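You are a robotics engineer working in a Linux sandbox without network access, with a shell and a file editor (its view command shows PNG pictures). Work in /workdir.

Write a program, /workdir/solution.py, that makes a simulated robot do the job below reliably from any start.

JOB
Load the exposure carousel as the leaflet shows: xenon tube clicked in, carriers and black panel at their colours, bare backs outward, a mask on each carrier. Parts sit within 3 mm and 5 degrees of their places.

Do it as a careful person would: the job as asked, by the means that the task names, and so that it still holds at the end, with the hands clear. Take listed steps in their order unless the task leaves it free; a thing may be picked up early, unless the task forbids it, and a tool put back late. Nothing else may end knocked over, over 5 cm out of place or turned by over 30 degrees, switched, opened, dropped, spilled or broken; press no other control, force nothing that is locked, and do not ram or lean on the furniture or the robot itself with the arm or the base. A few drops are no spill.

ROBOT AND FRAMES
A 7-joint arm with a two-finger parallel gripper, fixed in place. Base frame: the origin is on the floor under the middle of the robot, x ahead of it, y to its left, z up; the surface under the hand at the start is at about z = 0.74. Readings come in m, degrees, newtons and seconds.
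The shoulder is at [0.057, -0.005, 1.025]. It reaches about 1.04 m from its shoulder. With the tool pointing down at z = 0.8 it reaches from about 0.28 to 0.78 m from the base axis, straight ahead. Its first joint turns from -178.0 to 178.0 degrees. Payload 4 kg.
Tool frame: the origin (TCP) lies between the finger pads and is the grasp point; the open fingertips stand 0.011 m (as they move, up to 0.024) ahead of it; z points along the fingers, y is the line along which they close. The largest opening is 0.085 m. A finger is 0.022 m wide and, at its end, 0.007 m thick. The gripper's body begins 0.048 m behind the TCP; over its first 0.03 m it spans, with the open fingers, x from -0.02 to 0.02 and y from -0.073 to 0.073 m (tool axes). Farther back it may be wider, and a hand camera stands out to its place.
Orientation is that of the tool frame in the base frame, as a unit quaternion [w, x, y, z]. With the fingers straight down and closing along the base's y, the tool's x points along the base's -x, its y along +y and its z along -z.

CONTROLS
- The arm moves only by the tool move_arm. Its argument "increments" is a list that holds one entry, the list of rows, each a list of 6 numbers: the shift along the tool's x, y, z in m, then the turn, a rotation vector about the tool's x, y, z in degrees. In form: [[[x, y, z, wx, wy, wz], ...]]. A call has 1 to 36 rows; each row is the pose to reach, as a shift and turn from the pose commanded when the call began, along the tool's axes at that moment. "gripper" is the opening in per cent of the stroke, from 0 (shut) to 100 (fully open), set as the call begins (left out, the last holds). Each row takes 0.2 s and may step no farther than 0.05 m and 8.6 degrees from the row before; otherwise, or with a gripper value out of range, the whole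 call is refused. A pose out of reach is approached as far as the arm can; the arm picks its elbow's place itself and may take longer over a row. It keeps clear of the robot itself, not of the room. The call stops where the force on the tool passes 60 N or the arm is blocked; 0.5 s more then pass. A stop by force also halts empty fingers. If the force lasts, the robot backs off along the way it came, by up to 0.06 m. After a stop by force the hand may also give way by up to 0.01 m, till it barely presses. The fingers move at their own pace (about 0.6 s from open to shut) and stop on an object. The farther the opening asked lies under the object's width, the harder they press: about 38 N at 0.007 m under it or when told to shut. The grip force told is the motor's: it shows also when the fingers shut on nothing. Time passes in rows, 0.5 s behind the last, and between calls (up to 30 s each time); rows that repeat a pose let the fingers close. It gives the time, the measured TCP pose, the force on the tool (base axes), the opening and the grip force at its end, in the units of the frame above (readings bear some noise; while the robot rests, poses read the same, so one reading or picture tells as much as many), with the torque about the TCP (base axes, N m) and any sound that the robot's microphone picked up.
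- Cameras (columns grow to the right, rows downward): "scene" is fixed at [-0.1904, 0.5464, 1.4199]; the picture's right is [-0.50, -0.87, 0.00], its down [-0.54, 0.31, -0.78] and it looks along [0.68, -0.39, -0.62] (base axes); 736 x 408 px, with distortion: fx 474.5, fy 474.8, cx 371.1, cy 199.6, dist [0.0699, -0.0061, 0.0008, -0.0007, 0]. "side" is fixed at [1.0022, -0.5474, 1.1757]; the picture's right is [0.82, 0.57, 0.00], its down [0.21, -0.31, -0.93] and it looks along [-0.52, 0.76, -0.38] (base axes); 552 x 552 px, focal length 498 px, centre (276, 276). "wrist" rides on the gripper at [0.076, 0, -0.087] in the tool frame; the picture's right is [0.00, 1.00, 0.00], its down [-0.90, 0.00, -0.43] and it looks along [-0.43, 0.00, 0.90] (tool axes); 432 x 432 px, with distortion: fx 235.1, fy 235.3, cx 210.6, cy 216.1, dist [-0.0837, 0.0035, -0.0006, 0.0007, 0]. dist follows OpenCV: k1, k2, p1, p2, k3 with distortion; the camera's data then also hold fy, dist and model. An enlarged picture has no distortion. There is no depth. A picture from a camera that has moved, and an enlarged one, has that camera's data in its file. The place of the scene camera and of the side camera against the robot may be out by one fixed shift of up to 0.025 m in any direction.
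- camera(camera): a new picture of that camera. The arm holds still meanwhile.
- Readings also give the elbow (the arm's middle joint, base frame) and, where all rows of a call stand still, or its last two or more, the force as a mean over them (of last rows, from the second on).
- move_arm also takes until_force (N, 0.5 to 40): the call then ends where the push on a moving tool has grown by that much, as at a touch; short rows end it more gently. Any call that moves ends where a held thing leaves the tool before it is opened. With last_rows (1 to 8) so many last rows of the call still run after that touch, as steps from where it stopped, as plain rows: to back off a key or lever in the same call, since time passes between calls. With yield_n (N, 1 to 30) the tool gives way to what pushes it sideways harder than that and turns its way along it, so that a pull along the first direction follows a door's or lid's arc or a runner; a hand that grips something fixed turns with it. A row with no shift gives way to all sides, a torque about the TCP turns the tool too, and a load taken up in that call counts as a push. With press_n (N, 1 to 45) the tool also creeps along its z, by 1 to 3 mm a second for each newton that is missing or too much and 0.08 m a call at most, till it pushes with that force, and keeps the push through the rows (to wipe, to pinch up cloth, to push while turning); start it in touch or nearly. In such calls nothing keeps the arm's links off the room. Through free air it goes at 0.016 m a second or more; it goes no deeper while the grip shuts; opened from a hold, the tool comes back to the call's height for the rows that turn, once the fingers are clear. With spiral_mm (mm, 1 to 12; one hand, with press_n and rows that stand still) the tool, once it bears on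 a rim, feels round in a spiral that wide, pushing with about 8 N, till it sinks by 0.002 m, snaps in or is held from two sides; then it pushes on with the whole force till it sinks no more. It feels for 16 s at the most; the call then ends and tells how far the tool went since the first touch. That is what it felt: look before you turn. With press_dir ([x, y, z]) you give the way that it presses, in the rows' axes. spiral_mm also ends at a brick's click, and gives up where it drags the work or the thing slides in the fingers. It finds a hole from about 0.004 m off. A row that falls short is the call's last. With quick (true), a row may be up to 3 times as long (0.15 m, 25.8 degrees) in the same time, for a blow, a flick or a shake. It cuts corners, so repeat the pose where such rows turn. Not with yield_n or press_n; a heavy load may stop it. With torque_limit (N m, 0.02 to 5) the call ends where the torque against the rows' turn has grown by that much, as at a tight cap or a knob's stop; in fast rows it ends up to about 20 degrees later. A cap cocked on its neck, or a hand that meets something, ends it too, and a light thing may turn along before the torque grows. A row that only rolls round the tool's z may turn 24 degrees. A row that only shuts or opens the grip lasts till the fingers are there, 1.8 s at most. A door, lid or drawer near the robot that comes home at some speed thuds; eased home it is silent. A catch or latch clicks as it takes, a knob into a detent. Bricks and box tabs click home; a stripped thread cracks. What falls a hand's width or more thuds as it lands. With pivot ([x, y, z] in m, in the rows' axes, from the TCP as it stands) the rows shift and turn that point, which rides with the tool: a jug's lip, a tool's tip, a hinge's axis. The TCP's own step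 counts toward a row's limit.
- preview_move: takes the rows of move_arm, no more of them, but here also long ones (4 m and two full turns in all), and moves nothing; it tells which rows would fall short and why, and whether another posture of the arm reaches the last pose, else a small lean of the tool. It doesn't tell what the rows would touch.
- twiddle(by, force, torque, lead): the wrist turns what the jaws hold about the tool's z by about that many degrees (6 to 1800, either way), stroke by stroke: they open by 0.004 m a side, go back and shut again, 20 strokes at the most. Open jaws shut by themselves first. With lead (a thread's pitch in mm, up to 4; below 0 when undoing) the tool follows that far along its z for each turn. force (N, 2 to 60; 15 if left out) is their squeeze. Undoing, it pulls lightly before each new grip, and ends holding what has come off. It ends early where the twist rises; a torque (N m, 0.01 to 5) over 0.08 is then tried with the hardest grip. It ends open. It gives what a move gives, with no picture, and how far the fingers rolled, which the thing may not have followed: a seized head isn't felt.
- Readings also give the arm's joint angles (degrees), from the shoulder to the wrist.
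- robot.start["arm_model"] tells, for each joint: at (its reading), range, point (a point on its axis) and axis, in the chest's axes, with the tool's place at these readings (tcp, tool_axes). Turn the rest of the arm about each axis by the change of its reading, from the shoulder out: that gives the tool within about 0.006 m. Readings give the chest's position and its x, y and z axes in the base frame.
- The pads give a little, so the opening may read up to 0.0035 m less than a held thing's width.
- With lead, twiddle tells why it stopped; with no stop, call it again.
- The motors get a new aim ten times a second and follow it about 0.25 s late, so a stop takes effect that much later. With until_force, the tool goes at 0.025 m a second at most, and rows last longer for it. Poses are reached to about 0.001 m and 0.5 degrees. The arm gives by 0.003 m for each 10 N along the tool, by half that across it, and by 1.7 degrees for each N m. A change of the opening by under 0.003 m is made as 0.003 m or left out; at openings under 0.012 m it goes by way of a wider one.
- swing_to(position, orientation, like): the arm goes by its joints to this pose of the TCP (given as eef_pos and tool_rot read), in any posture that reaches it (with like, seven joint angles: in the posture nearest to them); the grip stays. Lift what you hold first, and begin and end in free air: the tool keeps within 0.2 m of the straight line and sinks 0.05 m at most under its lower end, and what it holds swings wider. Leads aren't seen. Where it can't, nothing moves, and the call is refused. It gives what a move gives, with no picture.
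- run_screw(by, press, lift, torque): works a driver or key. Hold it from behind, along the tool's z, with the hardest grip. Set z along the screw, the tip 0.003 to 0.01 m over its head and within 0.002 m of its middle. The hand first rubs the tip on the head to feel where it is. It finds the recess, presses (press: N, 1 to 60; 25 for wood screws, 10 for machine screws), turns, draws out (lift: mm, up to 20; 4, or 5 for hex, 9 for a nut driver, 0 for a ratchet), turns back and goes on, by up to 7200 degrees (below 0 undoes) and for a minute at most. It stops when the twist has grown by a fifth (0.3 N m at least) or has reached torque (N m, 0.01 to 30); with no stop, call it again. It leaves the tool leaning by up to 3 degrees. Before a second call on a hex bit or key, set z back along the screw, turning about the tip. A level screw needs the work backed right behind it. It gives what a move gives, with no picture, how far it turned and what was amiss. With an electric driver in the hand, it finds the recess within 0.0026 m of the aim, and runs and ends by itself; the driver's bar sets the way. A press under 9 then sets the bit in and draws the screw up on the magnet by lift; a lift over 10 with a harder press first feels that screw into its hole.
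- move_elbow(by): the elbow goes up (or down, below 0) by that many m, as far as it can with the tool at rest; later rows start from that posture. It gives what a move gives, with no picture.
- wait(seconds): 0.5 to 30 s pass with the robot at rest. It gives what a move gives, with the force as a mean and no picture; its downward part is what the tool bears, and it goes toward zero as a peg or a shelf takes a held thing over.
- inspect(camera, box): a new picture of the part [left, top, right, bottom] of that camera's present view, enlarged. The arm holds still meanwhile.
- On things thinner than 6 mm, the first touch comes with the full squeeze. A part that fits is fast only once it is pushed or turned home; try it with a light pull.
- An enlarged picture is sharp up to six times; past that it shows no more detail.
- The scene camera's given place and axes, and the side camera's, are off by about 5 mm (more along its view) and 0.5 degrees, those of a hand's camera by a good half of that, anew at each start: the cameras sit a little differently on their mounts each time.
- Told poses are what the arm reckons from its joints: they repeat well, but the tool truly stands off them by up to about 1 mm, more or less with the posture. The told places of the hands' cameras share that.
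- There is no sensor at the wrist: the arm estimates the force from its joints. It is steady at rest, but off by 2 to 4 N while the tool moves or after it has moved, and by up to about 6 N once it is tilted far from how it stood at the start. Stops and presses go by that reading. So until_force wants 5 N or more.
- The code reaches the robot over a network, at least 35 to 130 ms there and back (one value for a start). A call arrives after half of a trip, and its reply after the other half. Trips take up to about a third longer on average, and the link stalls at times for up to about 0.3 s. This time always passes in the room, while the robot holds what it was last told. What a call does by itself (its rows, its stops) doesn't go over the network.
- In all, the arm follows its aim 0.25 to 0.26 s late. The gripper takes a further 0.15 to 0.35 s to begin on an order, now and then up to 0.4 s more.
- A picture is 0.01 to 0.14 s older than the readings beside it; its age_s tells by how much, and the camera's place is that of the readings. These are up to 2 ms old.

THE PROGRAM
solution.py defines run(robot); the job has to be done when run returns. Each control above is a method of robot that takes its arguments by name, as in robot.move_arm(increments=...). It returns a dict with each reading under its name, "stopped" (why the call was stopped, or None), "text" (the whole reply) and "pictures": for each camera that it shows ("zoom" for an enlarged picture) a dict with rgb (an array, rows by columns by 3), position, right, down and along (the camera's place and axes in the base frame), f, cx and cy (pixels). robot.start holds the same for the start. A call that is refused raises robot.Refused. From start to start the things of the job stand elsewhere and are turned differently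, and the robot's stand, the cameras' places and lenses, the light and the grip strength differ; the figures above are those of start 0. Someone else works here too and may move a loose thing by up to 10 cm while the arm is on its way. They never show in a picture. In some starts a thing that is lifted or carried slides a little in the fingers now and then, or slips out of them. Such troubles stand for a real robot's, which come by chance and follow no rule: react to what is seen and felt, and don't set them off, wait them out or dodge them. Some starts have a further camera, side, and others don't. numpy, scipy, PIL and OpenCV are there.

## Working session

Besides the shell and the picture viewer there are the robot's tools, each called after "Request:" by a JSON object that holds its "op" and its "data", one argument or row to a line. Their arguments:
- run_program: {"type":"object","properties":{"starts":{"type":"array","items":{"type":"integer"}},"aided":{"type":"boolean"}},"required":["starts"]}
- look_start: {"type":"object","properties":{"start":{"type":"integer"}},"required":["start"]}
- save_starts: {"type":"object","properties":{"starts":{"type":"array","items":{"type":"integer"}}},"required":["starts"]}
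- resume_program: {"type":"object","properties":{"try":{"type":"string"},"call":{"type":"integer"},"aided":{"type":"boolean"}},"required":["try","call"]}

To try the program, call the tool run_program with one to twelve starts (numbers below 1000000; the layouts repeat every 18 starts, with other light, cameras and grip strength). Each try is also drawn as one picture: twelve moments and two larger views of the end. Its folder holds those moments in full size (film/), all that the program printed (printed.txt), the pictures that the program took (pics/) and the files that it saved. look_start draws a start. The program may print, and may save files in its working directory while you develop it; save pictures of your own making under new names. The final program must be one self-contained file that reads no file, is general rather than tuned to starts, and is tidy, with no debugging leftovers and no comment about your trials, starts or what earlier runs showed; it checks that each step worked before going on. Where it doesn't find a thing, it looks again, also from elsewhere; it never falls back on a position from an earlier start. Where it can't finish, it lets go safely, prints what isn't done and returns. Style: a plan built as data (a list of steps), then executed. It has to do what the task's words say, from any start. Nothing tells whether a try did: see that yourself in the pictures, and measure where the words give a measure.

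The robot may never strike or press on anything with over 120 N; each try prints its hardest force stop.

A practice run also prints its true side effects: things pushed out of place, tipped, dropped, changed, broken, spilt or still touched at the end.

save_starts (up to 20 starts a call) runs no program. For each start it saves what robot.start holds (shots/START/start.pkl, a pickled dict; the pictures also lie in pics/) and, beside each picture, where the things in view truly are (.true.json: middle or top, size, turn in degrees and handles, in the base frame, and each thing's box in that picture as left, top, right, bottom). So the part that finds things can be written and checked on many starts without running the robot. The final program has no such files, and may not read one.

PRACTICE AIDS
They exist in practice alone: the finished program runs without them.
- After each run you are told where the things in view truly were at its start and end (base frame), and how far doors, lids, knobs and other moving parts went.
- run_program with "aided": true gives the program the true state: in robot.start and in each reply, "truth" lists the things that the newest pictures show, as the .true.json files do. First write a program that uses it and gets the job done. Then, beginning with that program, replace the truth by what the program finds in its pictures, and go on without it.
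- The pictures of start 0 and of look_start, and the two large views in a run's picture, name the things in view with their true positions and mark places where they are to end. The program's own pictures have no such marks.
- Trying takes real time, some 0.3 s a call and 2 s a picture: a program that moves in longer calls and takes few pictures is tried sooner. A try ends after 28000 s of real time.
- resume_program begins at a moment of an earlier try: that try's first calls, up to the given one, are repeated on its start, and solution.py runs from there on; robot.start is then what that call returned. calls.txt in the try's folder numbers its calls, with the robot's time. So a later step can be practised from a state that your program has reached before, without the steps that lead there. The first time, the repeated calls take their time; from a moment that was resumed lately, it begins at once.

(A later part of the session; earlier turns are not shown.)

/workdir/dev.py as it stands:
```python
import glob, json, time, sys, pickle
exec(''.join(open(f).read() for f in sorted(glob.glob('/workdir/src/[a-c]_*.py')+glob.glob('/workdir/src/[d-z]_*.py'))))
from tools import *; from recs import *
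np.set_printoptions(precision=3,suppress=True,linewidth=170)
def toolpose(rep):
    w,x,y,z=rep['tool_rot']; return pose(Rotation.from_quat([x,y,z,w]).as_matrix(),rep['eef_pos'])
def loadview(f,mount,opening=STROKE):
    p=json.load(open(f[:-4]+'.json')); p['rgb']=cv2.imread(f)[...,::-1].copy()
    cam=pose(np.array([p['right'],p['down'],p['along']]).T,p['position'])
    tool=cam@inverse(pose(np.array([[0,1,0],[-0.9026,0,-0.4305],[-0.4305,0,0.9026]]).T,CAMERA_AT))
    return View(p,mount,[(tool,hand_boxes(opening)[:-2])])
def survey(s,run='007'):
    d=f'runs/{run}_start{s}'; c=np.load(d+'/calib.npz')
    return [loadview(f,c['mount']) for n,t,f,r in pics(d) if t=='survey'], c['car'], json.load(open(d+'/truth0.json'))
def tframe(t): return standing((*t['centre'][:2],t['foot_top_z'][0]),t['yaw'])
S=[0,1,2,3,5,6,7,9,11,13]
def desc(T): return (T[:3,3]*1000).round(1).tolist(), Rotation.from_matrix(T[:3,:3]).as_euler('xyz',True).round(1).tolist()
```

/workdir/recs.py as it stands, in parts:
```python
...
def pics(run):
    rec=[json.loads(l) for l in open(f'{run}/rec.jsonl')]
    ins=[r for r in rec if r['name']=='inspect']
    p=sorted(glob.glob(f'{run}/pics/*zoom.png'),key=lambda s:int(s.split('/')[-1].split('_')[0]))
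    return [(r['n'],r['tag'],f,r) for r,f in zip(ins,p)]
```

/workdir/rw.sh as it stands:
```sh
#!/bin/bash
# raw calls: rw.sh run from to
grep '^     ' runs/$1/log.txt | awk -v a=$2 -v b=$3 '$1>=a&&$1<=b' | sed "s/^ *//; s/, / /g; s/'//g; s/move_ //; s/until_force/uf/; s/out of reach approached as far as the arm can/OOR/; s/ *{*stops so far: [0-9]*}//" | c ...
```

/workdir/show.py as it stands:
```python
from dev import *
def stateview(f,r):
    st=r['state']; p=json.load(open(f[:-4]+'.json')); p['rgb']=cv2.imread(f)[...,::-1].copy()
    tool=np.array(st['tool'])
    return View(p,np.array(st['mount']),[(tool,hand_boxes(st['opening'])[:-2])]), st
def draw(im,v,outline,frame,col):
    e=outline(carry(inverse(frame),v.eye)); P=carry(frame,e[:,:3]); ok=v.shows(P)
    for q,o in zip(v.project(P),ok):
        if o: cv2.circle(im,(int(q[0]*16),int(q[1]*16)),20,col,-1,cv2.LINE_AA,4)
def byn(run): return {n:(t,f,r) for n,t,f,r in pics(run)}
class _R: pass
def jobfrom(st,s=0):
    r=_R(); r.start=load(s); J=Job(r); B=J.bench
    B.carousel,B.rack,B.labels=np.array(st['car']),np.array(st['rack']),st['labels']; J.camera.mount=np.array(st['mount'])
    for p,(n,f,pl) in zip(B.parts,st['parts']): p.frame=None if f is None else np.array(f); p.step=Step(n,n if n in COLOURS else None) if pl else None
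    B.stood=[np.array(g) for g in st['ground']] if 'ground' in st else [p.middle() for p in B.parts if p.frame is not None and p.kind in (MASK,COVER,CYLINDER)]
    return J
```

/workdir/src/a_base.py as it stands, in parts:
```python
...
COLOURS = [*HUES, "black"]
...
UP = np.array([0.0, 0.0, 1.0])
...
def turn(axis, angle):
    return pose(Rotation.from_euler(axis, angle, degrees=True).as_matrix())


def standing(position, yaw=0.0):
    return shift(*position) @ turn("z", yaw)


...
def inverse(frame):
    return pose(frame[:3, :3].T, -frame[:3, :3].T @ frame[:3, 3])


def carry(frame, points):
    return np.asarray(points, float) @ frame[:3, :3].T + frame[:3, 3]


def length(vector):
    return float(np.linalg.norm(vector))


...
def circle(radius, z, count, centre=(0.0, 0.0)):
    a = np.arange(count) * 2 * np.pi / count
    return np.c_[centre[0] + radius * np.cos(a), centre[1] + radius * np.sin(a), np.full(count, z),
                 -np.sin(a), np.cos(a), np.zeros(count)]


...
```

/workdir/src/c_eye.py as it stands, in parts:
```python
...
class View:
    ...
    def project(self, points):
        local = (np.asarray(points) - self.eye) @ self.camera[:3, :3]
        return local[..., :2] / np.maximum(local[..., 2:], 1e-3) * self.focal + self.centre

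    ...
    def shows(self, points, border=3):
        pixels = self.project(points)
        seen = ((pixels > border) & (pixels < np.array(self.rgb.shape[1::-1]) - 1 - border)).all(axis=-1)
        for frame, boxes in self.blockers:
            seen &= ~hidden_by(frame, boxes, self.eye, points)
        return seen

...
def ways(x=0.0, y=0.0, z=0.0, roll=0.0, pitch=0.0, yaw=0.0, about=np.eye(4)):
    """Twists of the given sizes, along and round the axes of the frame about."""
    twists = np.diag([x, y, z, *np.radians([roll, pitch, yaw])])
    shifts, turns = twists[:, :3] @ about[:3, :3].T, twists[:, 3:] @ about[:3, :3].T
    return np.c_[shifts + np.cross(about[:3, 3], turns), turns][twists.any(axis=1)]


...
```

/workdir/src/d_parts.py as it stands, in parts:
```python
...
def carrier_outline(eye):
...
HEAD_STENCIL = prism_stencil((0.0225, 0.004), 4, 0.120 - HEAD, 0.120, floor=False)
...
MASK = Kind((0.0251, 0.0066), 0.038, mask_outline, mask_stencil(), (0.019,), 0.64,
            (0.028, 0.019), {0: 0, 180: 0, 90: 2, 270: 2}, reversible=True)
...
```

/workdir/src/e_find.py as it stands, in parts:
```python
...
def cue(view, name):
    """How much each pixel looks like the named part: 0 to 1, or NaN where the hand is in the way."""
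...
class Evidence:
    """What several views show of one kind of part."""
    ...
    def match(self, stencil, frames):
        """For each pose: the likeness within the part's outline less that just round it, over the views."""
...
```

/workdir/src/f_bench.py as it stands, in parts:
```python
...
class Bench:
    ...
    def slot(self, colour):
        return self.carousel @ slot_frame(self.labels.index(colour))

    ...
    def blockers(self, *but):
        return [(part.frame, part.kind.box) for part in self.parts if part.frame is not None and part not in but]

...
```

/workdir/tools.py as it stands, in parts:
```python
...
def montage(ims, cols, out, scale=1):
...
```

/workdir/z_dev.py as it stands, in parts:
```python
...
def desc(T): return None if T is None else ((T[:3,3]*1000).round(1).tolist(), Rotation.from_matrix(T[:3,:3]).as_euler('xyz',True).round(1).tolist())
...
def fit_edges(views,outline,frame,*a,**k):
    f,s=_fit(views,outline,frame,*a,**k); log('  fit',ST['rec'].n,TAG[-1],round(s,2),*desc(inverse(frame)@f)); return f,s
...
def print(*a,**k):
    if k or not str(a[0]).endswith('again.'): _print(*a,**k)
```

```bash
cd /workdir && f(){ awk -v a=$2 -v b=$3 '{n=($1=="fit")?$2:($1=="!!"?$2:($1+0>0?$1:$2))} n>=a&&n<=b' runs/$1/log.txt | grep "take_aim 0\|sits_right\|^enter\|^!!\|^next_move\|look_over [0-9]* ->\|10 {'until_force': 7}" | sed "s/ cpu .*//; s/, / /g; s/{'until_force': 7}//; s/  */ /g" | cut -c1-${4:-105}; }; f 015_start100 543 720; echo; f 015_start111 490 660; echo; f 015_start108 240 300 150
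```

```text
next_move 543 -> mask cost 0.0+5.9 spot 0.028 side 0 tilt 0 slant 0/0 open 0.0292 rel 0.036 final from [6
 fit 566 take_aim 0.52 [1.6 -0.7 0.0] [0.0 0.0 0.8]
enter 570 -> False
 fit 573 take_aim 0.51 [1.0 -0.9 0.0] [0.0 0.0 0.3]
enter 581 -> False
 588 move_ 10 757.9 [0.5851 0.3256 0.8973] [0.5 0.4 1.9] 0.0132 32.6 [43 50 26 60 -21 74 -90] 
enter 591 -> False
enter 598 -> False
 fit 601 take_aim 0.53 [1.2 -0.9 0.0] [0.0 0.0 0.1]
 605 move_ 10 776.5 [0.5829 0.3245 0.9123] [-0.8 -0.1 0.7] 0.0132 31.9 [42 49 26 59 -20 76 -91] {'stopped
enter 606 -> False
 613 move_ 10 784.7 [0.5845 0.3267 0.8985] [2.7 1.3 2.6] 0.0132 32.5 [43 50 25 60 -20 74 -91] 
enter 616 -> False
enter 625 -> False
enter 633 -> False
 640 move_ 10 815.1 [0.5853 0.3228 0.897] [3.9 0.4 2.3] 0.0132 32.3 [42 49 24 61 -20 73 -90] 
enter 643 -> False
enter 653 -> False
!! 654 mask>blue/put it does not go into its guide
 664 move_ 10 844.8 [0.7231 0.1166 0.7827] [-1.6 0.2 1.8] 0.0132 31.9 [12 65 7 45 -7 71 -7] {'stopped': '
look_over 674 -> ([222.4 453.2 750.0] [0.0 0.0 -20.8]) [('blue' '')]
next_move 674 -> blue cost 8.4+2.6 spot 0.102 side 90 tilt 8 slant 2/8 open 0.052 rel 0.0 final from [582
 fit 696 sits_right 0.68 [-0.7 -0.3 -0.1] [0.0 0.0 0.0]
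sits_right 696 -> True 
next_move 696 -> mask cost 0.0+5.9 spot 0.028 side 0 tilt 0 slant 0/0 open 0.0292 rel 0.036 final from [7

 fit 503 take_aim 0.56 [-1.6 2.2 0.0] [0.0 0.0 0.3]
 507 move_ 10 652.2 [0.5933 0.153 0.9129] [0.8 -0.6 1.4] 0.0133 21.9 [28 40 23 75 -16 68 3] {'stopped': '
enter 508 -> False
 fit 511 take_aim 0.39 [-0.2 2.3 0.0] [0.0 0.0 0.8]
enter 518 -> False
enter 524 -> False
enter 531 -> False
 fit 534 take_aim 0.54 [-2.4 -1.3 0.0] [0.0 0.0 -0.1]
enter 541 -> False
enter 549 -> False
enter 557 -> False
enter 567 -> False
enter 577 -> False
enter 584 -> False
!! 585 mask>yellow/put it does not go into its guide
 593 move_ 10 753.6 [0.6629 -0.0128 0.7828] [1.2 -2.5 1.6] 0.0133 21.2 [19 60 44 71 -42 65 -92] {'stopped
look_over 605 -> ([288.0 386.4 750.0] [0.0 0.0 -20.7]) [('yellow' '')]
next_move 605 -> yellow cost 9.3+2.6 spot 0.102 side 90 tilt 8 slant 2/8 open 0.052 rel 0.0 final from [5
 fit 627 sits_right 0.66 [0.4 -0.6 -0.2] [0.0 0.0 0.0]
sits_right 627 -> True 
next_move 627 -> mask cost 0.0+5.9 spot 0.028 side 0 tilt 0 slant 0/0 open 0.0292 rel 0.036 final from [6
 fit 646 take_aim 0.54 [0.7 -0.1 0.0] [0.0 0.0 -0.2]
enter 654 -> True
 fit 658 sits_right 0.49 [0.6 0.4 0.2] [0.0 0.0 0.0]
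sits_right 658 -> True 
next_move 658 -> mask cost 0.0+5.9 spot 0.028 side 0 tilt 0 slant 0/0 open 0.0292 rel 0.036 final from [5

 fit 245 take_aim 0.82 [-0.0 0.2 0.0] [0.0 0.0 0.0]
 252 move_ 10 308.6 [0.5914 0.1552 0.8641] [0.9 -0.7 4.8] 0.0446 23.1 [25 43 15 79 -12 59 -91] 
enter 252 -> True
 fit 256 sits_right 0.35 [3.9 -3.1 -0.2] [0.0 0.0 0.0]
 fit 258 sits_right 0.31 [-2.7 -0.4 -0.0] [0.0 0.0 0.0]
sits_right 258 -> False 
look_over 267 -> ([298.4 401.8 750.0] [0.0 0.0 -63.9]) []
next_move 276 -> yellow cost 0.3+2.7 spot 0.102 side 90 tilt 0 slant 6/0 open 0.061 rel 0.0 final from [591.8 156.0 751.3]
 fit 298 sits_right 0.73 [-0.8 -0.1 -0.1] [0.0 0.0 0.0]
sits_right 298 -> True 
next_move 298 -> purple cost 3.5+2.4 spot 0.102 side 90 tilt 0 slant 0/0 open 0.052 rel 0.0 final from [377.9 330.6 750.0]
```

```bash
cd /workdir && ./rw.sh 015_start100 563 592 135 | sed 's/{stopped: stopped in/STOP/'; echo; ./rw.sh 015_start111 500 519 135| sed 's/{stopped: stopped in/STOP/'; echo; ./rw.sh 015_start108 246 256 135| sed 's/{stopped: stopped in/STOP/'; grep -h "fit.*take_aim\|^perform" runs/015_start*/log.txt | awk '/^perform/{m=($4=="mask"); first=1; next} m&&first{gsub(/[\[\],]/,""); printf "%s %s %s; ", $4,$5,$6; first=0}'
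```

```text
563 6  732.0 [0.5662 0.3727 0.9381] [-1.6 -0.2 0.4] 0.0132 32.2 [46 50 26 51 -20 82 -97] 
564 1  732.8 [0.5659 0.3728 0.938] [-2.4 0.1 0.6] 0.0132 31.6 [46 50 26 51 -20 82 -96] 
567 11 {uf: 8} 736.0 [0.5825 0.325 0.9215] [-1.5 -0.6 -0.1] 0.0132 32.5 [43 48 27 58 -20 77 -89] 
568 2 {uf: 8} 737.0 [0.5827 0.3249 0.9169] [-2.3 -0.3 0.9] 0.0132 32.8 [43 49 27 59 -21 76 -89] 
569 11 {uf: 7} 738.9 [0.5826 0.3247 0.9125] [-0.9 1.0 0.6] 0.0132 32.5 [43 49 27 59 -21 76 -89] STOP row 7: the force o
570 1  739.6 [0.5821 0.3246 0.9162] [-0.6 -0.8 -1.1] 0.0132 31.7 [43 49 27 59 -21 76 -90] 
571 2  740.6 [0.5662 0.373 0.9371] [-0.9 -1.4 0.0] 0.0132 32.1 [47 50 27 51 -21 83 -96] 
574 11 {uf: 8} 743.9 [0.5824 0.3259 0.9219] [-1.7 0.1 0.6] 0.0132 31.6 [43 49 27 58 -20 77 -90] 
575 2 {uf: 8} 744.8 [0.5831 0.325 0.9163] [-1.2 -0.6 1.1] 0.0132 32.2 [43 49 27 58 -20 77 -90] 
576 1  745.6 [0.5821 0.3261 0.9163] [-1.9 -0.7 1.0] 0.0132 32.2 [43 49 27 58 -20 77 -90] 
577 1  746.3 [0.5829 0.3248 0.9162] [-2.1 -0.5 0.7] 0.0132 32.3 [43 49 27 58 -20 77 -90] 
578 1  747.1 [0.5824 0.3262 0.916] [-2.0 -0.8 0.7] 0.0132 32.1 [43 49 27 58 -20 77 -90] 
579 1  747.8 [0.5829 0.3251 0.9159] [-1.4 -0.1 0.5] 0.0132 32.0 [43 49 27 58 -20 77 -90] 
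580 11 {uf: 7} 749.6 [0.5834 0.3252 0.9121] [-1.5 -0.5 0.9] 0.0132 32.0 [43 49 26 58 -20 76 -90] STOP row 6: the force 
581 1  750.4 [0.5819 0.3257 0.9163] [-0.7 -1.0 -1.5] 0.0132 32.5 [43 49 26 58 -20 77 -90] 
582 2 {uf: 8} 751.4 [0.5833 0.3251 0.9211] [-1.1 -0.6 -0.8] 0.0132 32.2 [43 49 26 57 -20 78 -91] 
583 2 {uf: 8} 752.3 [0.5835 0.3257 0.9166] [-2.1 -0.8 0.9] 0.0132 32.3 [43 49 26 58 -20 77 -90] 
584 1  753.1 [0.5835 0.3256 0.9168] [-2.1 -0.7 0.9] 0.0132 31.8 [43 49 26 58 -20 77 -90] 
585 1  753.8 [0.5843 0.3261 0.9155] [-2.0 -1.6 1.7] 0.0132 32.2 [43 49 26 58 -20 77 -90] 
586 1  754.6 [0.5829 0.3267 0.9167] [-1.0 -1.1 1.0] 0.0132 32.6 [43 49 26 58 -20 77 -91] 
587 1  755.3 [0.5844 0.326 0.9154] [-0.7 0.2 -0.8] 0.0132 32.8 [43 49 26 58 -20 77 -90] 
588 10 {uf: 7} 757.9 [0.5851 0.3256 0.8973] [0.5 0.4 1.9] 0.0132 32.6 [43 50 26 60 -21 74 -90] 
589 18 {uf: 7} 759.3 [0.5856 0.3256 0.8934] [-0.6 0.3 1.6] 0.0132 31.7 [43 50 26 60 -21 73 -90] STOP row 4: the force o
590 17 {uf: 14} 760.9 [0.5854 0.3256 0.8935] [-0.9 0.7 1.9] 0.0132 32.1 [43 50 26 60 -21 73 -90] STOP row 5: the force 
591 3  762.1 [0.5821 0.3252 0.9158] [-0.3 -0.1 -1.4] 0.0132 32.8 [43 49 26 58 -20 77 -90] 
592 2 {uf: 8} 763.0 [0.5806 0.3247 0.9204] [-1.2 -0.4 -0.2] 0.0132 32.4 [43 48 26 58 -20 77 -90] 

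500 2  644.7 [0.5402 0.1502 0.9368] [1.2 -2.3 0.2] 0.0133 21.9 [31 32 23 85 -14 66 1] 
501 1  645.5 [0.5401 0.1499 0.937] [0.9 -2.2 0.3] 0.0133 22.6 [31 32 23 85 -14 65 1] 
504 11 {uf: 8} 648.8 [0.5919 0.1524 0.9215] [1.3 -0.6 1.5] 0.0133 22.2 [28 40 24 75 -16 69 3] 
505 2 {uf: 8} 649.8 [0.5923 0.1529 0.9165] [1.3 -0.9 0.4] 0.0133 21.9 [28 40 23 75 -16 68 3] 
506 1  650.6 [0.5931 0.1531 0.9162] [0.6 -1.1 0.3] 0.0133 22.1 [28 40 23 75 -16 68 3] 
507 10 {uf: 7} 652.2 [0.5933 0.153 0.9129] [0.8 -0.6 1.4] 0.0133 21.9 [28 40 23 75 -16 68 3] STOP row 5: the force on t
508 1  653.0 [0.5931 0.1529 0.9162] [1.0 -0.2 0.6] 0.0133 21.7 [28 40 23 75 -16 68 3] 
509 2  653.9 [0.5406 0.1497 0.9377] [1.7 1.3 1.0] 0.0133 21.8 [32 33 24 85 -14 66 1] 
512 11 {uf: 8} 657.2 [0.591 0.1526 0.9205] [1.8 0.3 0.4] 0.0133 21.6 [28 40 22 74 -15 69 3] 
513 2 {uf: 8} 658.2 [0.5911 0.1526 0.9157] [1.9 -2.5 1.0] 0.0133 21.4 [28 40 22 75 -16 68 3] 
514 1  659.0 [0.591 0.1524 0.9165] [1.7 -2.5 0.8] 0.0133 22.3 [28 40 22 75 -15 68 3] 
515 1  659.7 [0.5917 0.1529 0.9156] [1.0 -1.8 1.7] 0.0133 21.6 [28 40 22 75 -16 68 3] 
516 1  660.5 [0.5915 0.1528 0.9167] [0.6 -1.7 1.6] 0.0133 22.4 [28 40 22 75 -15 68 3] 
517 11 {uf: 7} 662.3 [0.5916 0.1526 0.9129] [2.3 -2.8 1.9] 0.0133 21.7 [28 40 22 75 -16 68 3] STOP row 6: the force on 
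518 1  663.1 [0.5915 0.1522 0.9158] [2.1 0.5 0.7] 0.0133 22.0 [28 40 22 74 -15 69 3] 
519 2 {uf: 8} 664.0 [0.5909 0.1536 0.9218] [2.3 0.0 -0.9] 0.0133 22.3 [28 40 22 74 -15 70 3] 

246 4 {uf: 8} 301.9 [0.5922 0.154 0.8889] [0.2 0.0 2.8] 0.0446 22.8 [24 41 15 77 -11 63 -91] 
247 2 {uf: 8} 302.9 [0.5919 0.1539 0.8842] [1.2 0.3 1.3] 0.0446 22.5 [24 41 15 78 -11 62 -91] 
248 1  303.7 [0.5922 0.1539 0.8841] [0.9 0.3 1.7] 0.0446 23.4 [24 41 15 78 -11 62 -91] 
249 1  304.4 [0.5908 0.1546 0.8842] [0.7 -0.8 2.6] 0.0446 22.9 [25 41 15 78 -11 62 -91] 
250 1  305.2 [0.5908 0.1545 0.884] [0.7 -0.8 2.6] 0.0446 23.0 [25 41 15 78 -11 62 -91] 
251 1  306.0 [0.5908 0.1546 0.884] [0.8 -0.9 2.6] 0.0446 22.7 [25 41 15 78 -11 62 -91] 
252 10 {uf: 7} 308.6 [0.5914 0.1552 0.8641] [0.9 -0.7 4.8] 0.0446 23.1 [25 43 15 79 -12 59 -91] 
253 1 {gripper: 61.2} 309.7 [0.5914 0.1552 0.8641] [1.1 -0.6 4.7] 0.0518 0.1 [25 43 15 79 -12 59 -91] 
254 3  310.9 [0.5909 0.1549 0.9303] [-1.4 0.4 1.9] 0.0518 0.0 [25 38 16 74 -10 68 -92] 
255 1  311.7 [0.5856 0.1593 0.9326] [-0.3 -2.2 0.7] 0.0518 0.0 [25 38 15 75 -10 68 -89] 
0.73 -1.2 -0.2; 0.62 -0.8 -0.3; 0.68 0.4 0.5; 0.72 0.3 0.7; 0.52 1.6 -0.7; 0.71 -0.7 0.3; 0.64 -2.2 0.7; 0.75 0.2 0.3; 0.67 -0.0 0.5; 0.69 0.3 0.1; 0.77 -1.0 0.8; 0.78 1.8 -0.2; 0.74 -0.4 0.4; 0.67 2.0 1.0; 0.72 -0.7 0.1; 0.58 1.5 0.0; 0.64 -1.7 0.2; 0.62 -1.6 1.1; 0.85 -0.7 0.1; 0.63 0.8 0.2; 0.61 -0.2 0.1; 0.71 0.4 0.1; 0.75 -2.3 1.0; 0.72 -0.1 0.1; 0.69 -0.8 0.1; 0.59 1.4 0.4; 0.61 -1.0 0.2; 0.63 0.2 0.3; 0.63 -0.2 0.6; 0.76 0.8 0.6; 0.82 -0.2 0.1; 0.51 0.9 0.3; 0.6 0.1 0.5; 0.58 0.1 1.2; 0.55 2.2 -0.0; 0.53 0.4 0.9; 0.64 0.7 0.5; 0.78 -0.7 0.7; 0.67 -1.3 0.2; 0.75 0.3 -0.1; 0.62 0.3 0.6; 0.74 -2.4 0.5; 0.68 0.0 0.5; 0.58 -0.0 0.4; 0.72 0.1 0.8; 0.66 0.6 1.4; 0.66 -0.3 0.6; 0.64 -1.0 -0.1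; 0.6 -0.4 0.7; 0.72 -1.8 0.7; 0.66 -1.1 -0.1; 0.59 -0.4 0.5; 0.64 0.3 1.0; 0.73 -2.7 0.7; 0.67 -0.2 0.2; 0.71 -0.3 -0.3; 0.68 -0.1 0.4; 0.69 -0.3 -0.1; 0.62 -0.3 0.6; 0.76 0.1 -0.4; 0.73 -2.5 1.0; 0.73 1.9 0.4; 0.63 1.0 0.6; 0.6 -0.0 0.7; 0.71 2.1 0.4; 0.58 -0.7 -0.2; 0.48 -1.4 0.0; 0.64 -1.0 0.7; 0.56 -1.6 2.2; 0.54 0.7 -0.1; 0.63 -0.3 -0.5; 0.74 2.6 -0.4; 0.73 0.5 0.3; 
```

```bash
cd /workdir && cat tools.py | head -30; cat > t37.py <<'E'
from show import *
def aimcase(run,n):
    P=byn('runs/'+run); (t,f,r),(t0,f0,r0)=P[n],P[n-1]; st=r['state']; J=jobfrom(st); B=J.bench
    V=[stateview(f0,r0)[0],stateview(f,r)[0]]; colour=t.split('/')[0].split('>')[1]
    c=next(p for p in B.parts if p.name==colour); tool=np.array(st['tool']); held=tool@np.array(st['held'])
    m=min((p for p in B.parts if p.kind is MASK and p.frame is not None and p.step is None),key=lambda p:0,default=None)
    for v in V: v.blockers+=B.blockers(c,*[p for p in B.parts if p.kind is MASK and p.step is None])
    return J,V,c,held,tool
def aimfit(V,c,held):
    for drop in (0,):
        pads=standing(0.028*UP)
    h,s=fit_edges(V,MASK.outline,held,ways(x=.0015,about=pads),ways(y=.001,z=.0005,roll=.5,pitch=.5,yaw=1,about=pads))
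    for v in V: v.blockers.append((h,MASK.box))
    f,s2=fit_edges(V[1:],carrier_outline,c.frame,ways(.003,.003,yaw=2))
    return h,s,f,s2
if __name__=='__main__':
    ims=[]
    for a in sys.argv[1:]:
        run,n=a.split(':'); J,V,c,held,tool=aimcase(run,int(n)); h,s,f,s2=aimfit(V,c,held)
        v=V[1]; im=v.rgb[...,::-1].copy(); k=2
        draw(im,v,carrier_outline,f,(0,0,255)); v.blockers.pop(); draw(im,v,MASK.outline,h,(0,255,0)); ims+=[v.rgb[...,::-1].copy(),im]
        print(a,round(s,2),desc(inverse(held)@h),round(s2,2),desc(inverse(c.frame)@f),im.shape)
    montage(ims,2,'m1.png',1.4)
E
python3 t37.py 015_start100:566 015_start111:503
```

```text
import pickle, json, numpy as np, cv2
def load(s): return pickle.load(open(f'/workdir/shots/{s}/start.pkl','rb'))
def montage(ims, cols, out, scale=1):
    ims=[cv2.imread(i) if isinstance(i,str) else i for i in ims]
    h=max(i.shape[0] for i in ims); w=max(i.shape[1] for i in ims)
    rows=(len(ims)+cols-1)//cols
    M=np.zeros((rows*h,cols*w,3),np.uint8)
    for k,i in enumerate(ims):
        M[k//cols*h:k//cols*h+i.shape[0],k%cols*w:k%cols*w+i.shape[1]]=i
    if scale!=1: M=cv2.resize(M,None,fx=scale,fy=scale,interpolation=cv2.INTER_AREA if scale<1 else cv2.INTER_CUBIC)
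    cv2.imwrite(out,M)
015_start100:566 0.68 ([0.8, -0.5, 0.2], [-0.2, -0.1, -0.2]) 0.52 ([1.6, -0.7, 0.0], [0.0, 0.0, 0.8]) (432, 432, 3)
015_start111:503 0.55 ([0.0, 0.2, 0.2], [-0.2, -0.2, -0.2]) 0.56 ([-1.6, 2.2, 0.0], [0.0, 0.0, 0.3]) (432, 432, 3)
```

View /workdir/m1.png

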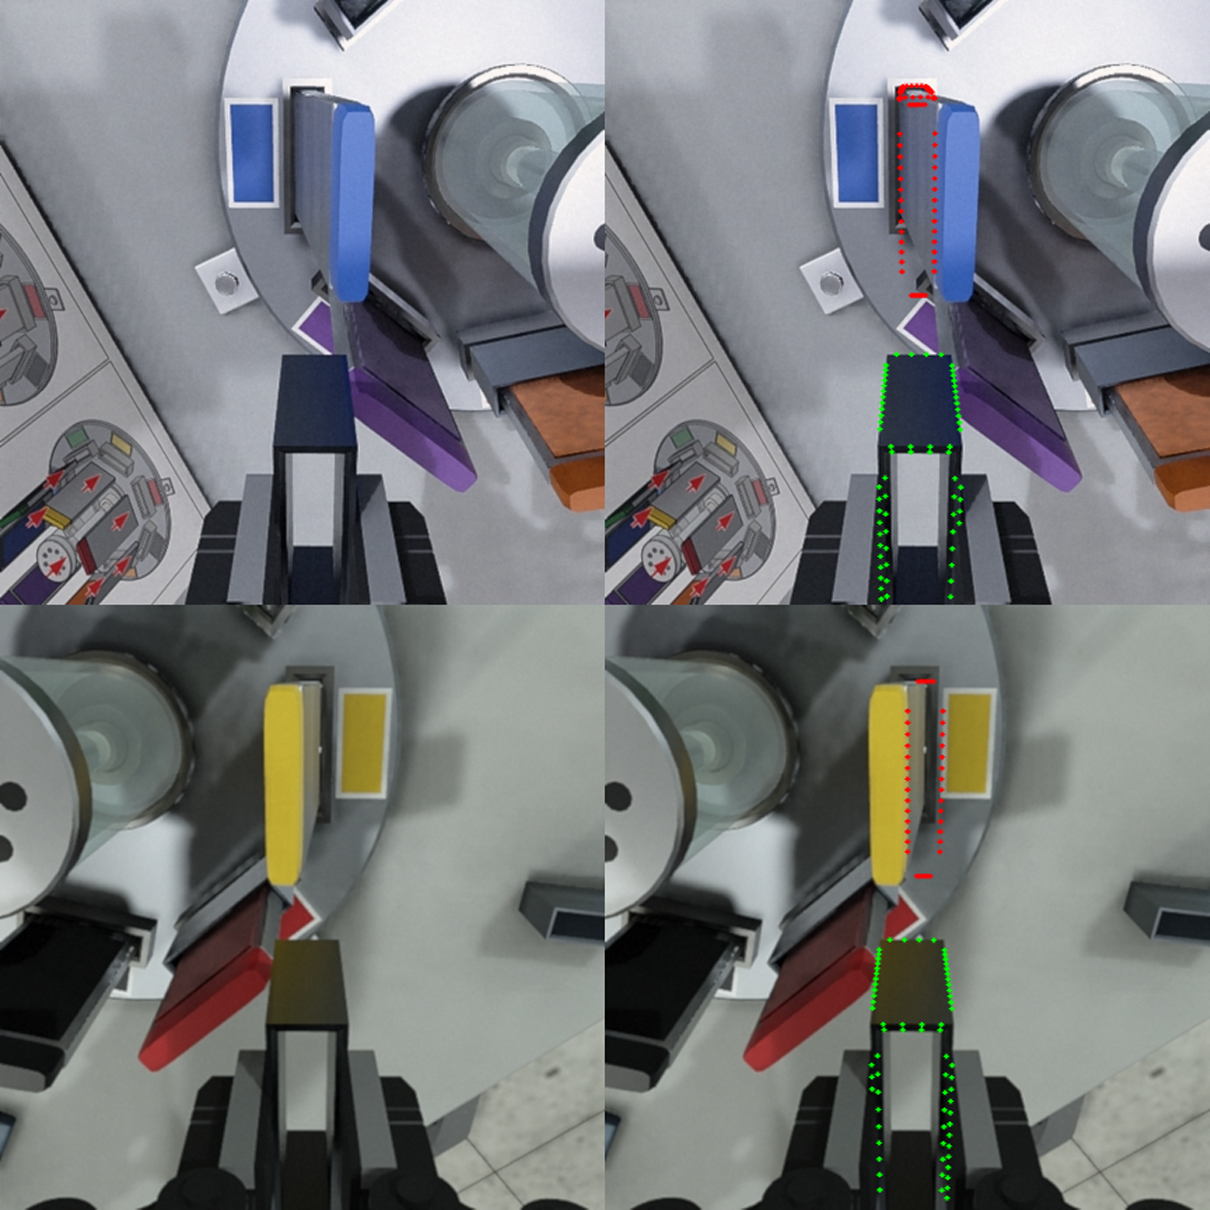

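```bash
cd /workdir && cat > t38.py <<'E'
from show import *
# lean of a placed carrier in every picture that shows its head
def leans(run,colour,n0=0,n1=9999):
    for n,t,f,r in pics('runs/'+run):
        st=r['state']
        if not n0<=n<=n1 or not st or not st['car']: continue
        q=[q for q in st['parts'] if q[0]==colour][0]
        if q[1] is None: continue
        v=stateview(f,r)[0]; J=jobfrom(st); fr=J.bench.slot(colour)
        if length(np.array(q[1])[:3,3]-fr[:3,3])>0.006: continue
        if not v.shows(carry(fr,[(-.02,0,.12),(.02,0,.12),(0,.013,.12),(0,-.013,.12)])).all(): continue
        L=np.arange(-8,8.1,1); sc=Evidence([v,v],colour).match(HEAD_STENCIL,np.array([fr@turn('x',l) for l in L]))
        print(n,t.replace('/put','').replace('/','.')[:22],'%d(%.2f)'%(L[sc.argmax()],sc.max()),end='; ')
    print()
if __name__=='__main__':
    leans('015_start100','blue',0,570); leans('015_start111','yellow',0,505); leans('015_start108','yellow',0,270)
E
python3 t38.py
```

```text
203 blue>blue.sits_right 4(1.00); 566 mask>blue.take_aim 5(1.00); 
284 yellow>yellow.sits_rig 2(1.00); 503 mask>yellow.take_aim 3(1.00); 
256 yellow>yellow.sits_rig -5(1.00); 258 yellow>yellow.sits_rig -5(1.00); 
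```

```bash
cd /workdir && cat > t39.py <<'E'
from show import *
rows={}
for run in sorted(glob.glob(sys.argv[1])):
    out=[]
    for n,t,f,r in pics(run):
        if not t.endswith('sits_right'): continue
        colour=t.split('>')[0]
        if colour not in COLOURS: continue
        st=r['state']; J=jobfrom(st); fr=J.bench.slot(colour); v=stateview(f,r)[0]
        L=np.arange(-8,8.1,0.5); sc=Evidence([v,v],colour).match(HEAD_STENCIL,np.array([fr@turn('x',l) for l in L]))
        g,s=fit_edges([v],carrier_outline,fr,ways(x=0.003,y=0.001,roll=7),ways(z=0.0005,yaw=1))
        o=inverse(fr)@g; head=carry(o,(0,0,.12))*1000
        out.append('%s%d %.1f/%.0f(%.0f) %.1f,%.1f'%(colour[:3],n,-120*np.radians(L[sc>sc.max()-.02].mean()),head[1],100*s,head[0],o[1,3]*1000))
    print(run[14:],'; '.join(out))
E
python3 t39.py 'runs/015_*'
```

```text
100 gre173 -0.0/0(61) -0.2,-0.0; blu203 -8.4/-11(80) 0.9,1.0; yel236 -0.0/0(70) 0.3,0.8; pur268 -0.0/0(66) 0.6,0.8; red303 -1.0/-1(67) -0.2,0.6; ora336 -1.0/-1(74) 0.3,0.5; bla365 6.3/-1(73) 1.0,-0.3; bla367 -1.0/-0(63) 0.8,-0.1; blu696 -0.0/-0(74) -0.7,0.2
101 gre171 1.0/0(58) -0.9,-0.7; blu210 -0.5/-0(62) 0.5,1.0; yel244 -1.0/-1(70) -0.4,0.6; pur281 -0.0/1(59) 0.1,1.0; red317 -0.5/-0(70) 0.5,0.4; ora352 -0.0/0(73) 0.7,0.8; bla383 4.7/-0(65) 0.2,-0.9
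102 gre210 -0.5/-1(57) -0.9,0.3; blu246 -0.5/-0(66) 0.7,0.5; yel279 -1.0/-1(71) -0.8,0.5; pur349 -0.0/0(69) -0.7,0.3; red380 -0.0/-0(66) 0.0,0.4; ora413 -1.6/-1(73) -0.5,-0.1; bla488 1.0/-1(64) -0.5,0.3; bla490 -1.0/-1(54) -0.6,1.4
103 yel180 -1.0/-1(73) 0.3,0.4; gre219 0.5/0(69) -0.8,0.5; red256 -0.0/0(71) 0.2,-1.6; blu287 -0.0/-0(72) 0.0,0.6; bla319 1.6/0(70) -0.0,0.5; bla321 -1.0/-0(62) -0.3,-0.9; pur358 -0.5/-0(59) -0.4,0.7; ora389 -0.0/0(75) 0.5,0.9
104 gre194 -0.5/-0(60) -0.8,0.5; yel340 -1.0/-1(70) -0.1,0.4; blu369 -0.5/-0(66) 0.1,0.8; red402 -0.0/0(65) 0.2,-0.8; pur427 -1.0/-1(66) 0.3,0.6; bla454 8.4/0(65) 0.1,-0.5; bla456 -0.0/0(61) 0.0,-0.5; ora483 -0.0/-0(75) -0.4,0.7
105 gre226 9.9/10(59) -0.3,0.3; gre228 9.9/10(58) 0.7,-1.0; gre270 -1.0/-1(64) 0.8,0.4; yel305 -0.0/-0(74) -0.1,0.2; blu338 -0.0/-0(69) 0.3,0.4; red372 -0.5/-0(68) 0.1,0.5; pur403 -1.0/-1(58) 0.5,0.2; bla439 1.0/-0(69) -0.6,0.1; ora468 -0.5/-0(76) 0.6,-0.0
106 gre171 -0.0/-0(70) -0.0,0.7; blu205 0.5/0(68) -0.4,-0.3; yel244 -1.0/-1(71) 1.2,0.8; pur278 -0.0/0(65) -0.4,0.9; red306 -0.0/1(68) 0.4,1.2; ora339 -0.0/-0(67) -0.1,-0.9; bla374 2.1/0(71) -0.0,-1.8
107 gre187 -0.5/-1(62) -0.5,-0.0; yel219 -0.0/-0(70) -0.2,0.0; blu251 -0.5/-0(63) -1.0,0.4; red290 -0.0/0(66) 0.6,0.4; pur323 0.5/1(57) -0.1,0.6; bla355 1.6/-0(65) -0.0,0.5; bla357 -1.0/-0(64) -0.1,-0.8; ora387 0.5/1(76) 0.4,0.6
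108 gre182 -0.0/0(64) -0.1,0.8; blu218 -1.0/-1(67) 1.1,0.7; yel256 9.9/11(68) -0.1,0.4; yel258 10.5/11(64) -0.7,-0.6; yel298 -0.0/0(74) -0.8,-1.6; pur363 -0.0/-0(65) 0.1,0.5; red396 -0.0/0(65) 0.1,-0.3; ora425 -1.0/-1(70) -0.1,0.4; bla458 2.1/-0(68) -0.1,0.1
109 gre173 -1.0/-1(67) 0.3,-0.1; blu205 -0.0/0(74) -0.2,0.1; yel239 -0.0/0(77) 1.1,0.2; pur268 -0.0/-0(66) 0.5,0.6; red306 1.0/1(67) 0.3,-1.5; ora377 -0.0/0(76) 0.6,0.5; bla403 5.2/0(68) 0.8,0.5
110 gre168 -0.0/1(65) 0.6,1.0; yel205 0.5/1(73) 0.4,0.8; blu238 -0.0/0(64) 0.1,0.7; red273 0.5/0(68) -0.3,0.5; pur304 -0.0/0(62) -0.2,0.5; bla338 1.0/-0(70) 0.0,0.2; ora370 -0.0/-0(73) -0.4,0.5
111 gre217 -0.5/-0(59) -0.2,0.9; blu251 -0.5/-0(60) -0.3,-0.3; yel284 -6.8/-7(71) 0.2,0.9; pur319 -0.0/-0(57) 0.3,-0.5; red353 -0.5/-0(59) 0.3,-0.8; ora381 -0.0/-0(73) -0.4,0.5; bla414 1.0/-0(68) -0.3,0.8; yel627 -1.0/-1(69) 0.1,0.8
```

```bash
cd /workdir && cat > t40.py <<'E'
from t37 import *
E=[]
for run in sorted(glob.glob(sys.argv[1])):
    est={}; out=[]; done=set()
    for n,t,f,r in pics(run):
        colour=t.split('>')[0]
        if t.endswith('sits_right') and colour in COLOURS:
            fr=jobfrom(r['state']).bench.slot(colour); est[colour]=fit_edges([stateview(f,r)[0]],carrier_outline,fr,ways(x=0.003,y=0.001,roll=7),ways(z=0.0005,yaw=1))[0]
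        if t.startswith('mask') and t.endswith('take_aim') and prev==t and t not in done:
            done.add(t); J,V,c,held,tool=aimcase(run[5:],n); h,s,g,s2=aimfit(V,c,held)
            d=tool[:3,:3].T@(carry(g,(0,0,.12))-carry(est[c.name],(0,0,.12)))*1000; e=tool[:3,:3].T@(carry(h,(0,0,0))-carry(held,(0,0,0)))*1000
            out.append('%s %.1f,%.1f h%.1f'%(c.name[:3],d[0],d[1],e[0])); E.append(d[:2])
        prev=t
    print(run[14:],'; '.join(out))
E=np.array(E); E=E[np.abs(E[:,1])<4]; print(E.mean(axis=0),E.std(axis=0))
E
python3 t40.py 'runs/015_*'
```

```text
100 red -0.8,0.1 h0.3; ora -0.7,-0.2 h-0.1; yel -0.1,-0.3 h-1.3; gre -0.3,0.7 h-0.6; blu 1.0,-10.1 h0.8; blu 9.9,-4.2 h-0.6; pur -0.2,-0.6 h-0.5
101 red -0.3,0.0 h0.0; ora -0.3,0.1 h-0.3; yel -0.6,0.7 h0.4; gre 0.2,0.3 h1.0; blu 1.3,0.0 h-1.1; pur -0.2,0.2 h-1.0
102 red 1.3,-0.6 h-0.5; ora -0.1,-1.1 h-0.5; yel -1.9,0.5 h-0.2; gre 1.0,0.7 h1.4; blu -2.1,-1.0 h-0.5; pur -0.0,-0.1 h-0.5
103 red -0.7,-0.5 h0.1; ora -0.9,0.2 h-0.6; yel -0.1,0.4 h-0.2; gre 1.8,0.5 h0.3; blu -0.3,-0.1 h-0.2; pur -0.5,-0.3 h-0.2
104 red -1.7,-0.2 h0.2; ora -0.4,-0.3 h0.7; yel -0.6,0.3 h0.1; gre -0.4,0.5 h0.5; blu -0.6,0.5 h0.3; pur -0.5,0.2 h-0.6
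105 red -0.8,0.3 h-0.3; ora -0.4,-0.3 h-0.4; yel -0.2,0.8 h-0.2; gre -1.4,0.7 h0.2; blu -0.3,0.6 h-0.6; pur -0.3,1.1 h0.2
106 red 0.1,-0.1 h0.7; ora -0.6,-0.4 h0.4; yel 0.5,0.5 h1.3; gre -0.5,0.2 h0.3; blu 1.9,-0.0 h-0.7; pur 1.0,-0.3 h1.0
107 red -0.1,0.4 h-0.9; ora -0.2,0.1 h0.1; yel -1.1,0.7 h0.6; gre 0.1,0.8 h0.8; blu -0.3,0.1 h0.6; pur 0.2,0.2 h-1.0
108 red -2.2,0.2 h1.8; ora -1.3,-0.3 h-0.8; yel -0.4,0.4 h-0.5; gre -0.5,0.9 h-0.5; blu 3.6,0.8 h1.1
109 red 0.2,0.9 h-0.1; ora -0.4,0.0 h1.2; yel 0.6,-0.1 h1.0; gre 0.3,0.4 h0.7; blu 0.0,0.4 h-0.7; pur -0.3,0.1 h1.6
110 red 1.9,0.3 h0.1; ora 2.4,0.1 h1.2; yel -0.8,0.3 h0.0; gre 0.4,0.1 h-1.0; blu 2.6,0.0 h-0.2; pur -0.2,0.7 h0.4
111 red -1.9,0.2 h0.0; ora -0.8,-0.3 h0.9; yel 1.9,8.9 h0.0; yel 5.1,-4.2 h-0.7; gre 0.2,-0.0 h-0.6; blu 2.8,0.0 h0.0; pur 0.4,-0.2 h0.8
[-0.06   0.164] [1.097 0.438]
```

```bash
cd /workdir && cat > t41.py <<'E'
from t37 import *
ims=[]
for a in sys.argv[1:]:
    run,colour=a.split(':'); run='015_start'+run; P=[p for p in pics('runs/'+run) if p[1].startswith('mask>'+colour) and p[1].endswith('take_aim')]
    J,V,c,held,tool=aimcase(run,P[1][0]); h,s,f,s2=aimfit(V,c,held); v=V[1]
    q=v.project(carry(f,(0,0,.12))); x0,y0=int(q[0]-35),int(max(0,q[1]-100)); k=3
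    im=cv2.resize(v.rgb[y0:y0+200,x0:x0+70,::-1],None,fx=k,fy=k,interpolation=cv2.INTER_CUBIC)
    e=carrier_outline(carry(inverse(f),v.eye)); Pw=carry(f,e[:,:3])
    for p,o in zip(v.project(Pw),v.shows(Pw)):
        if o: cv2.circle(im,(int(((p[0]-x0+.5)*k-.5)*16),int(((p[1]-y0+.5)*k-.5)*16)),20,(0,0,255) if colour!='red' else (0,255,0),-1,cv2.LINE_AA,4)
    ims.append(im); print(a,carry(inverse(f),v.eye).round(3))
montage(ims,6,'m1.png')
E
python3 t41.py 108:blue 110:blue 110:orange 108:red 102:blue 101:orange
```

```text
108:blue [-0.022 -0.003  0.271]
110:blue [ 0.021 -0.003  0.271]
110:orange [ 0.022 -0.001  0.271]
108:red [0.026 0.003 0.27 ]
102:blue [0.028 0.001 0.272]
101:orange [ 0.022 -0.002  0.269]
```

View /workdir/m1.png

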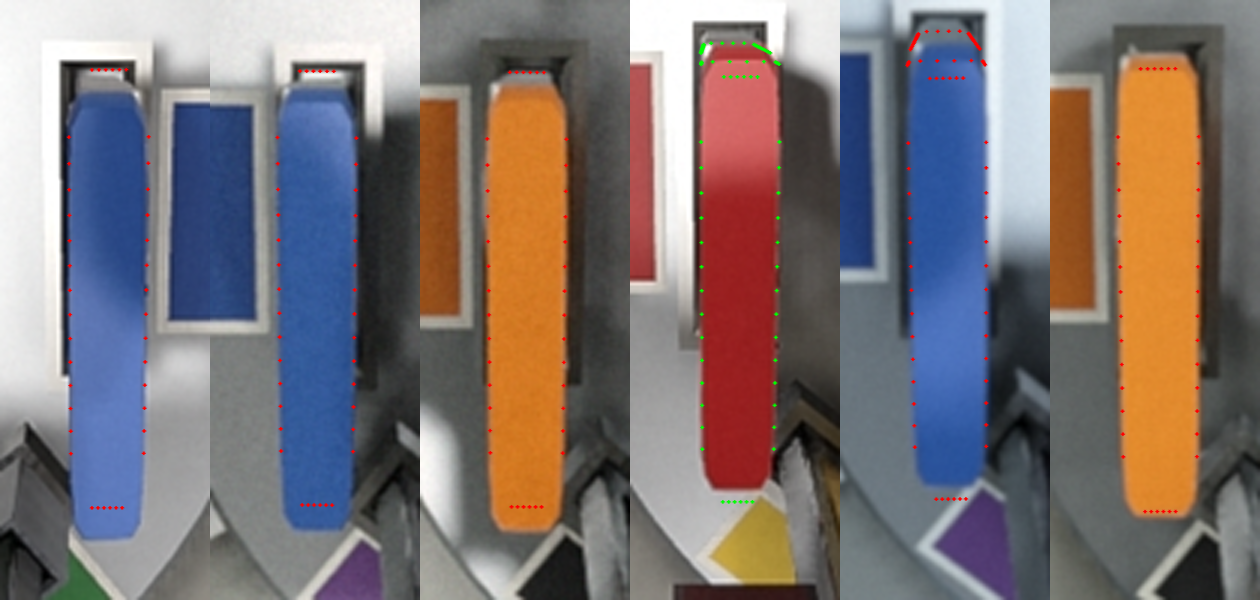

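```bash
cd /workdir && cat > t40.py <<'E'
from t37 import *
from copy import copy
E=[]
for run in sorted(glob.glob(sys.argv[1])):
    est={}; out=[]; done=set()
    for n,t,f,r in pics(run):
        colour=t.split('>')[0]
        if t.endswith('sits_right') and colour in COLOURS:
            fr=jobfrom(r['state']).bench.slot(colour); est[colour]=fit_edges([stateview(f,r)[0]],carrier_outline,fr,ways(x=0.003,y=0.001,roll=7),ways(z=0.0005,yaw=1))[0]
        if t.startswith('mask') and t.endswith('take_aim') and prev==t and t not in done:
            done.add(t); J,V,c,held,tool=aimcase(run[5:],n); h,s,g,s2=aimfit(V,c,held)
            v=copy(V[1]); v.image=cv2.GaussianBlur(100*np.nan_to_num(cue(V[1],c.name))[1:-1,1:-1],(0,0),1.0)
            g2,s3=fit_edges([v],carrier_outline,c.frame,ways(.003,.003,yaw=2))
            D=[tool[:3,:3].T@(carry(x,(0,0,.12))-carry(est[c.name],(0,0,.12)))*1000 for x in (g,g2)]
            out.append('%s %.1f,%.1f(%.0f)'%(c.name[:3],D[1][0],D[1][1],100*s3)); E.append(np.r_[D[0][:2],D[1][:2]])
        prev=t
    print(run[14:],'; '.join(out))
E=np.array(E); E=E[np.abs(E[:,1])<4]; print(E.mean(axis=0),E.std(axis=0))
E
python3 t40.py 'runs/015_*'; cat o1.txt o2.txt | tr ';' '\n' | sort -n | awk '{ if ($0 ~ /: *\.*F[0-9][0-9]? [0-9]+s$/) n++; else printf "%s;", $0 } END {print "\nsimple:", n}'; pgrep -f t26
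```

```text
100 red -0.9,-0.1(33); ora -1.2,-0.8(29); yel -0.3,0.3(27); gre -0.4,0.9(40); blu 1.4,-9.8(14); blu 9.9,-4.2(0); pur -0.2,-0.6(0)
101 red -0.4,-0.0(51); ora -1.4,-0.6(46); yel 1.2,1.3(45); gre 0.0,0.5(67); blu -3.0,-0.1(61); pur 0.9,0.1(75)
102 red -3.4,-0.2(50); ora -3.0,-1.7(36); yel -2.2,0.5(42); gre -3.6,0.7(57); blu -3.3,-1.0(41); pur -0.3,-0.2(75)
103 red -0.1,-0.1(29); ora -2.3,0.2(48); yel -1.7,0.1(47); gre -1.6,0.7(51); blu -0.2,-0.1(39); pur -0.5,-0.4(36)
104 red -2.3,-0.5(44); ora -2.0,-0.3(34); yel -2.2,-0.3(47); gre -2.7,0.5(44); blu 0.2,1.1(52); pur -0.5,0.2(0)
105 red -0.1,0.9(30); ora -2.3,-0.9(37); yel -2.0,0.8(39); gre -0.2,0.8(36); blu -3.9,0.7(64); pur -0.2,1.3(38)
106 red 0.0,-0.1(71); ora -1.9,-0.3(47); yel -0.9,0.1(43); gre -2.0,0.3(50); blu -0.8,0.1(48); pur -1.9,-0.4(48)
107 red -0.1,0.4(35); ora 0.1,0.9(25); yel -0.2,1.3(27); gre -2.6,0.8(40); blu -0.2,-0.1(40); pur -1.7,0.4(41)
108 red -2.0,0.4(37); ora -1.2,-0.9(33); yel -0.4,0.5(38); gre -0.6,0.7(49); blu -2.3,0.8(49)
109 red -1.0,1.3(53); ora -0.9,-0.6(29); yel 2.7,0.5(23); gre 0.2,0.6(39); blu 0.2,0.4(39); pur 0.6,-0.0(79)
110 red -1.0,-0.3(45); ora -1.2,-0.4(53); yel -1.1,-0.6(45); gre -1.9,0.2(43); blu -2.1,-0.1(56); pur 0.3,0.4(69)
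111 red -2.3,0.6(45); ora -1.0,0.6(50); yel -1.2,9.4(38); yel 5.1,-4.2(0); gre -1.9,0.1(58); blu -2.1,0.0(54); pur 0.2,-0.4(73)
[-0.06   0.164 -1.119  0.156] [1.097 0.438 1.237 0.609]
 ; 2 cov t180: B61 F9 60s; 5 red t92: D58/40 F35 16s; 10 mas t90: ...S48 F6 228s; 11 mas t91: ..B62 F23 79s; 14 yel t95: B76 F27 13s; 15 pur t89: D126/50 D87/50 S64 F10 702s; 16 bla t90: S36 F4 4s; 20 mas t90: .....S50 F6 531s; 21 mas t90: ....S47 F6 321s; 24 mas t88: B72 F23 19s; 33 gre t6: F3H 2s; 34 mas t90: S48 F6 145s; 46 gre t89: D46/30 F23 44s; 52 blu t90: B108 F51 409s; 56 ora t83: D77/90 S54 F3 268s; 58 gre t90: S77 F3 257s; 60 mas t101: ....FAIL 490s; 66 blu t112: B107 S59 F8 252s; 74 yel t90: B84 F27 8s; 76 ora t90: ..B327 F48 143s; 78 ora t90: D87/100 S64 F5 319s;
simple: 39
7654
7656
```

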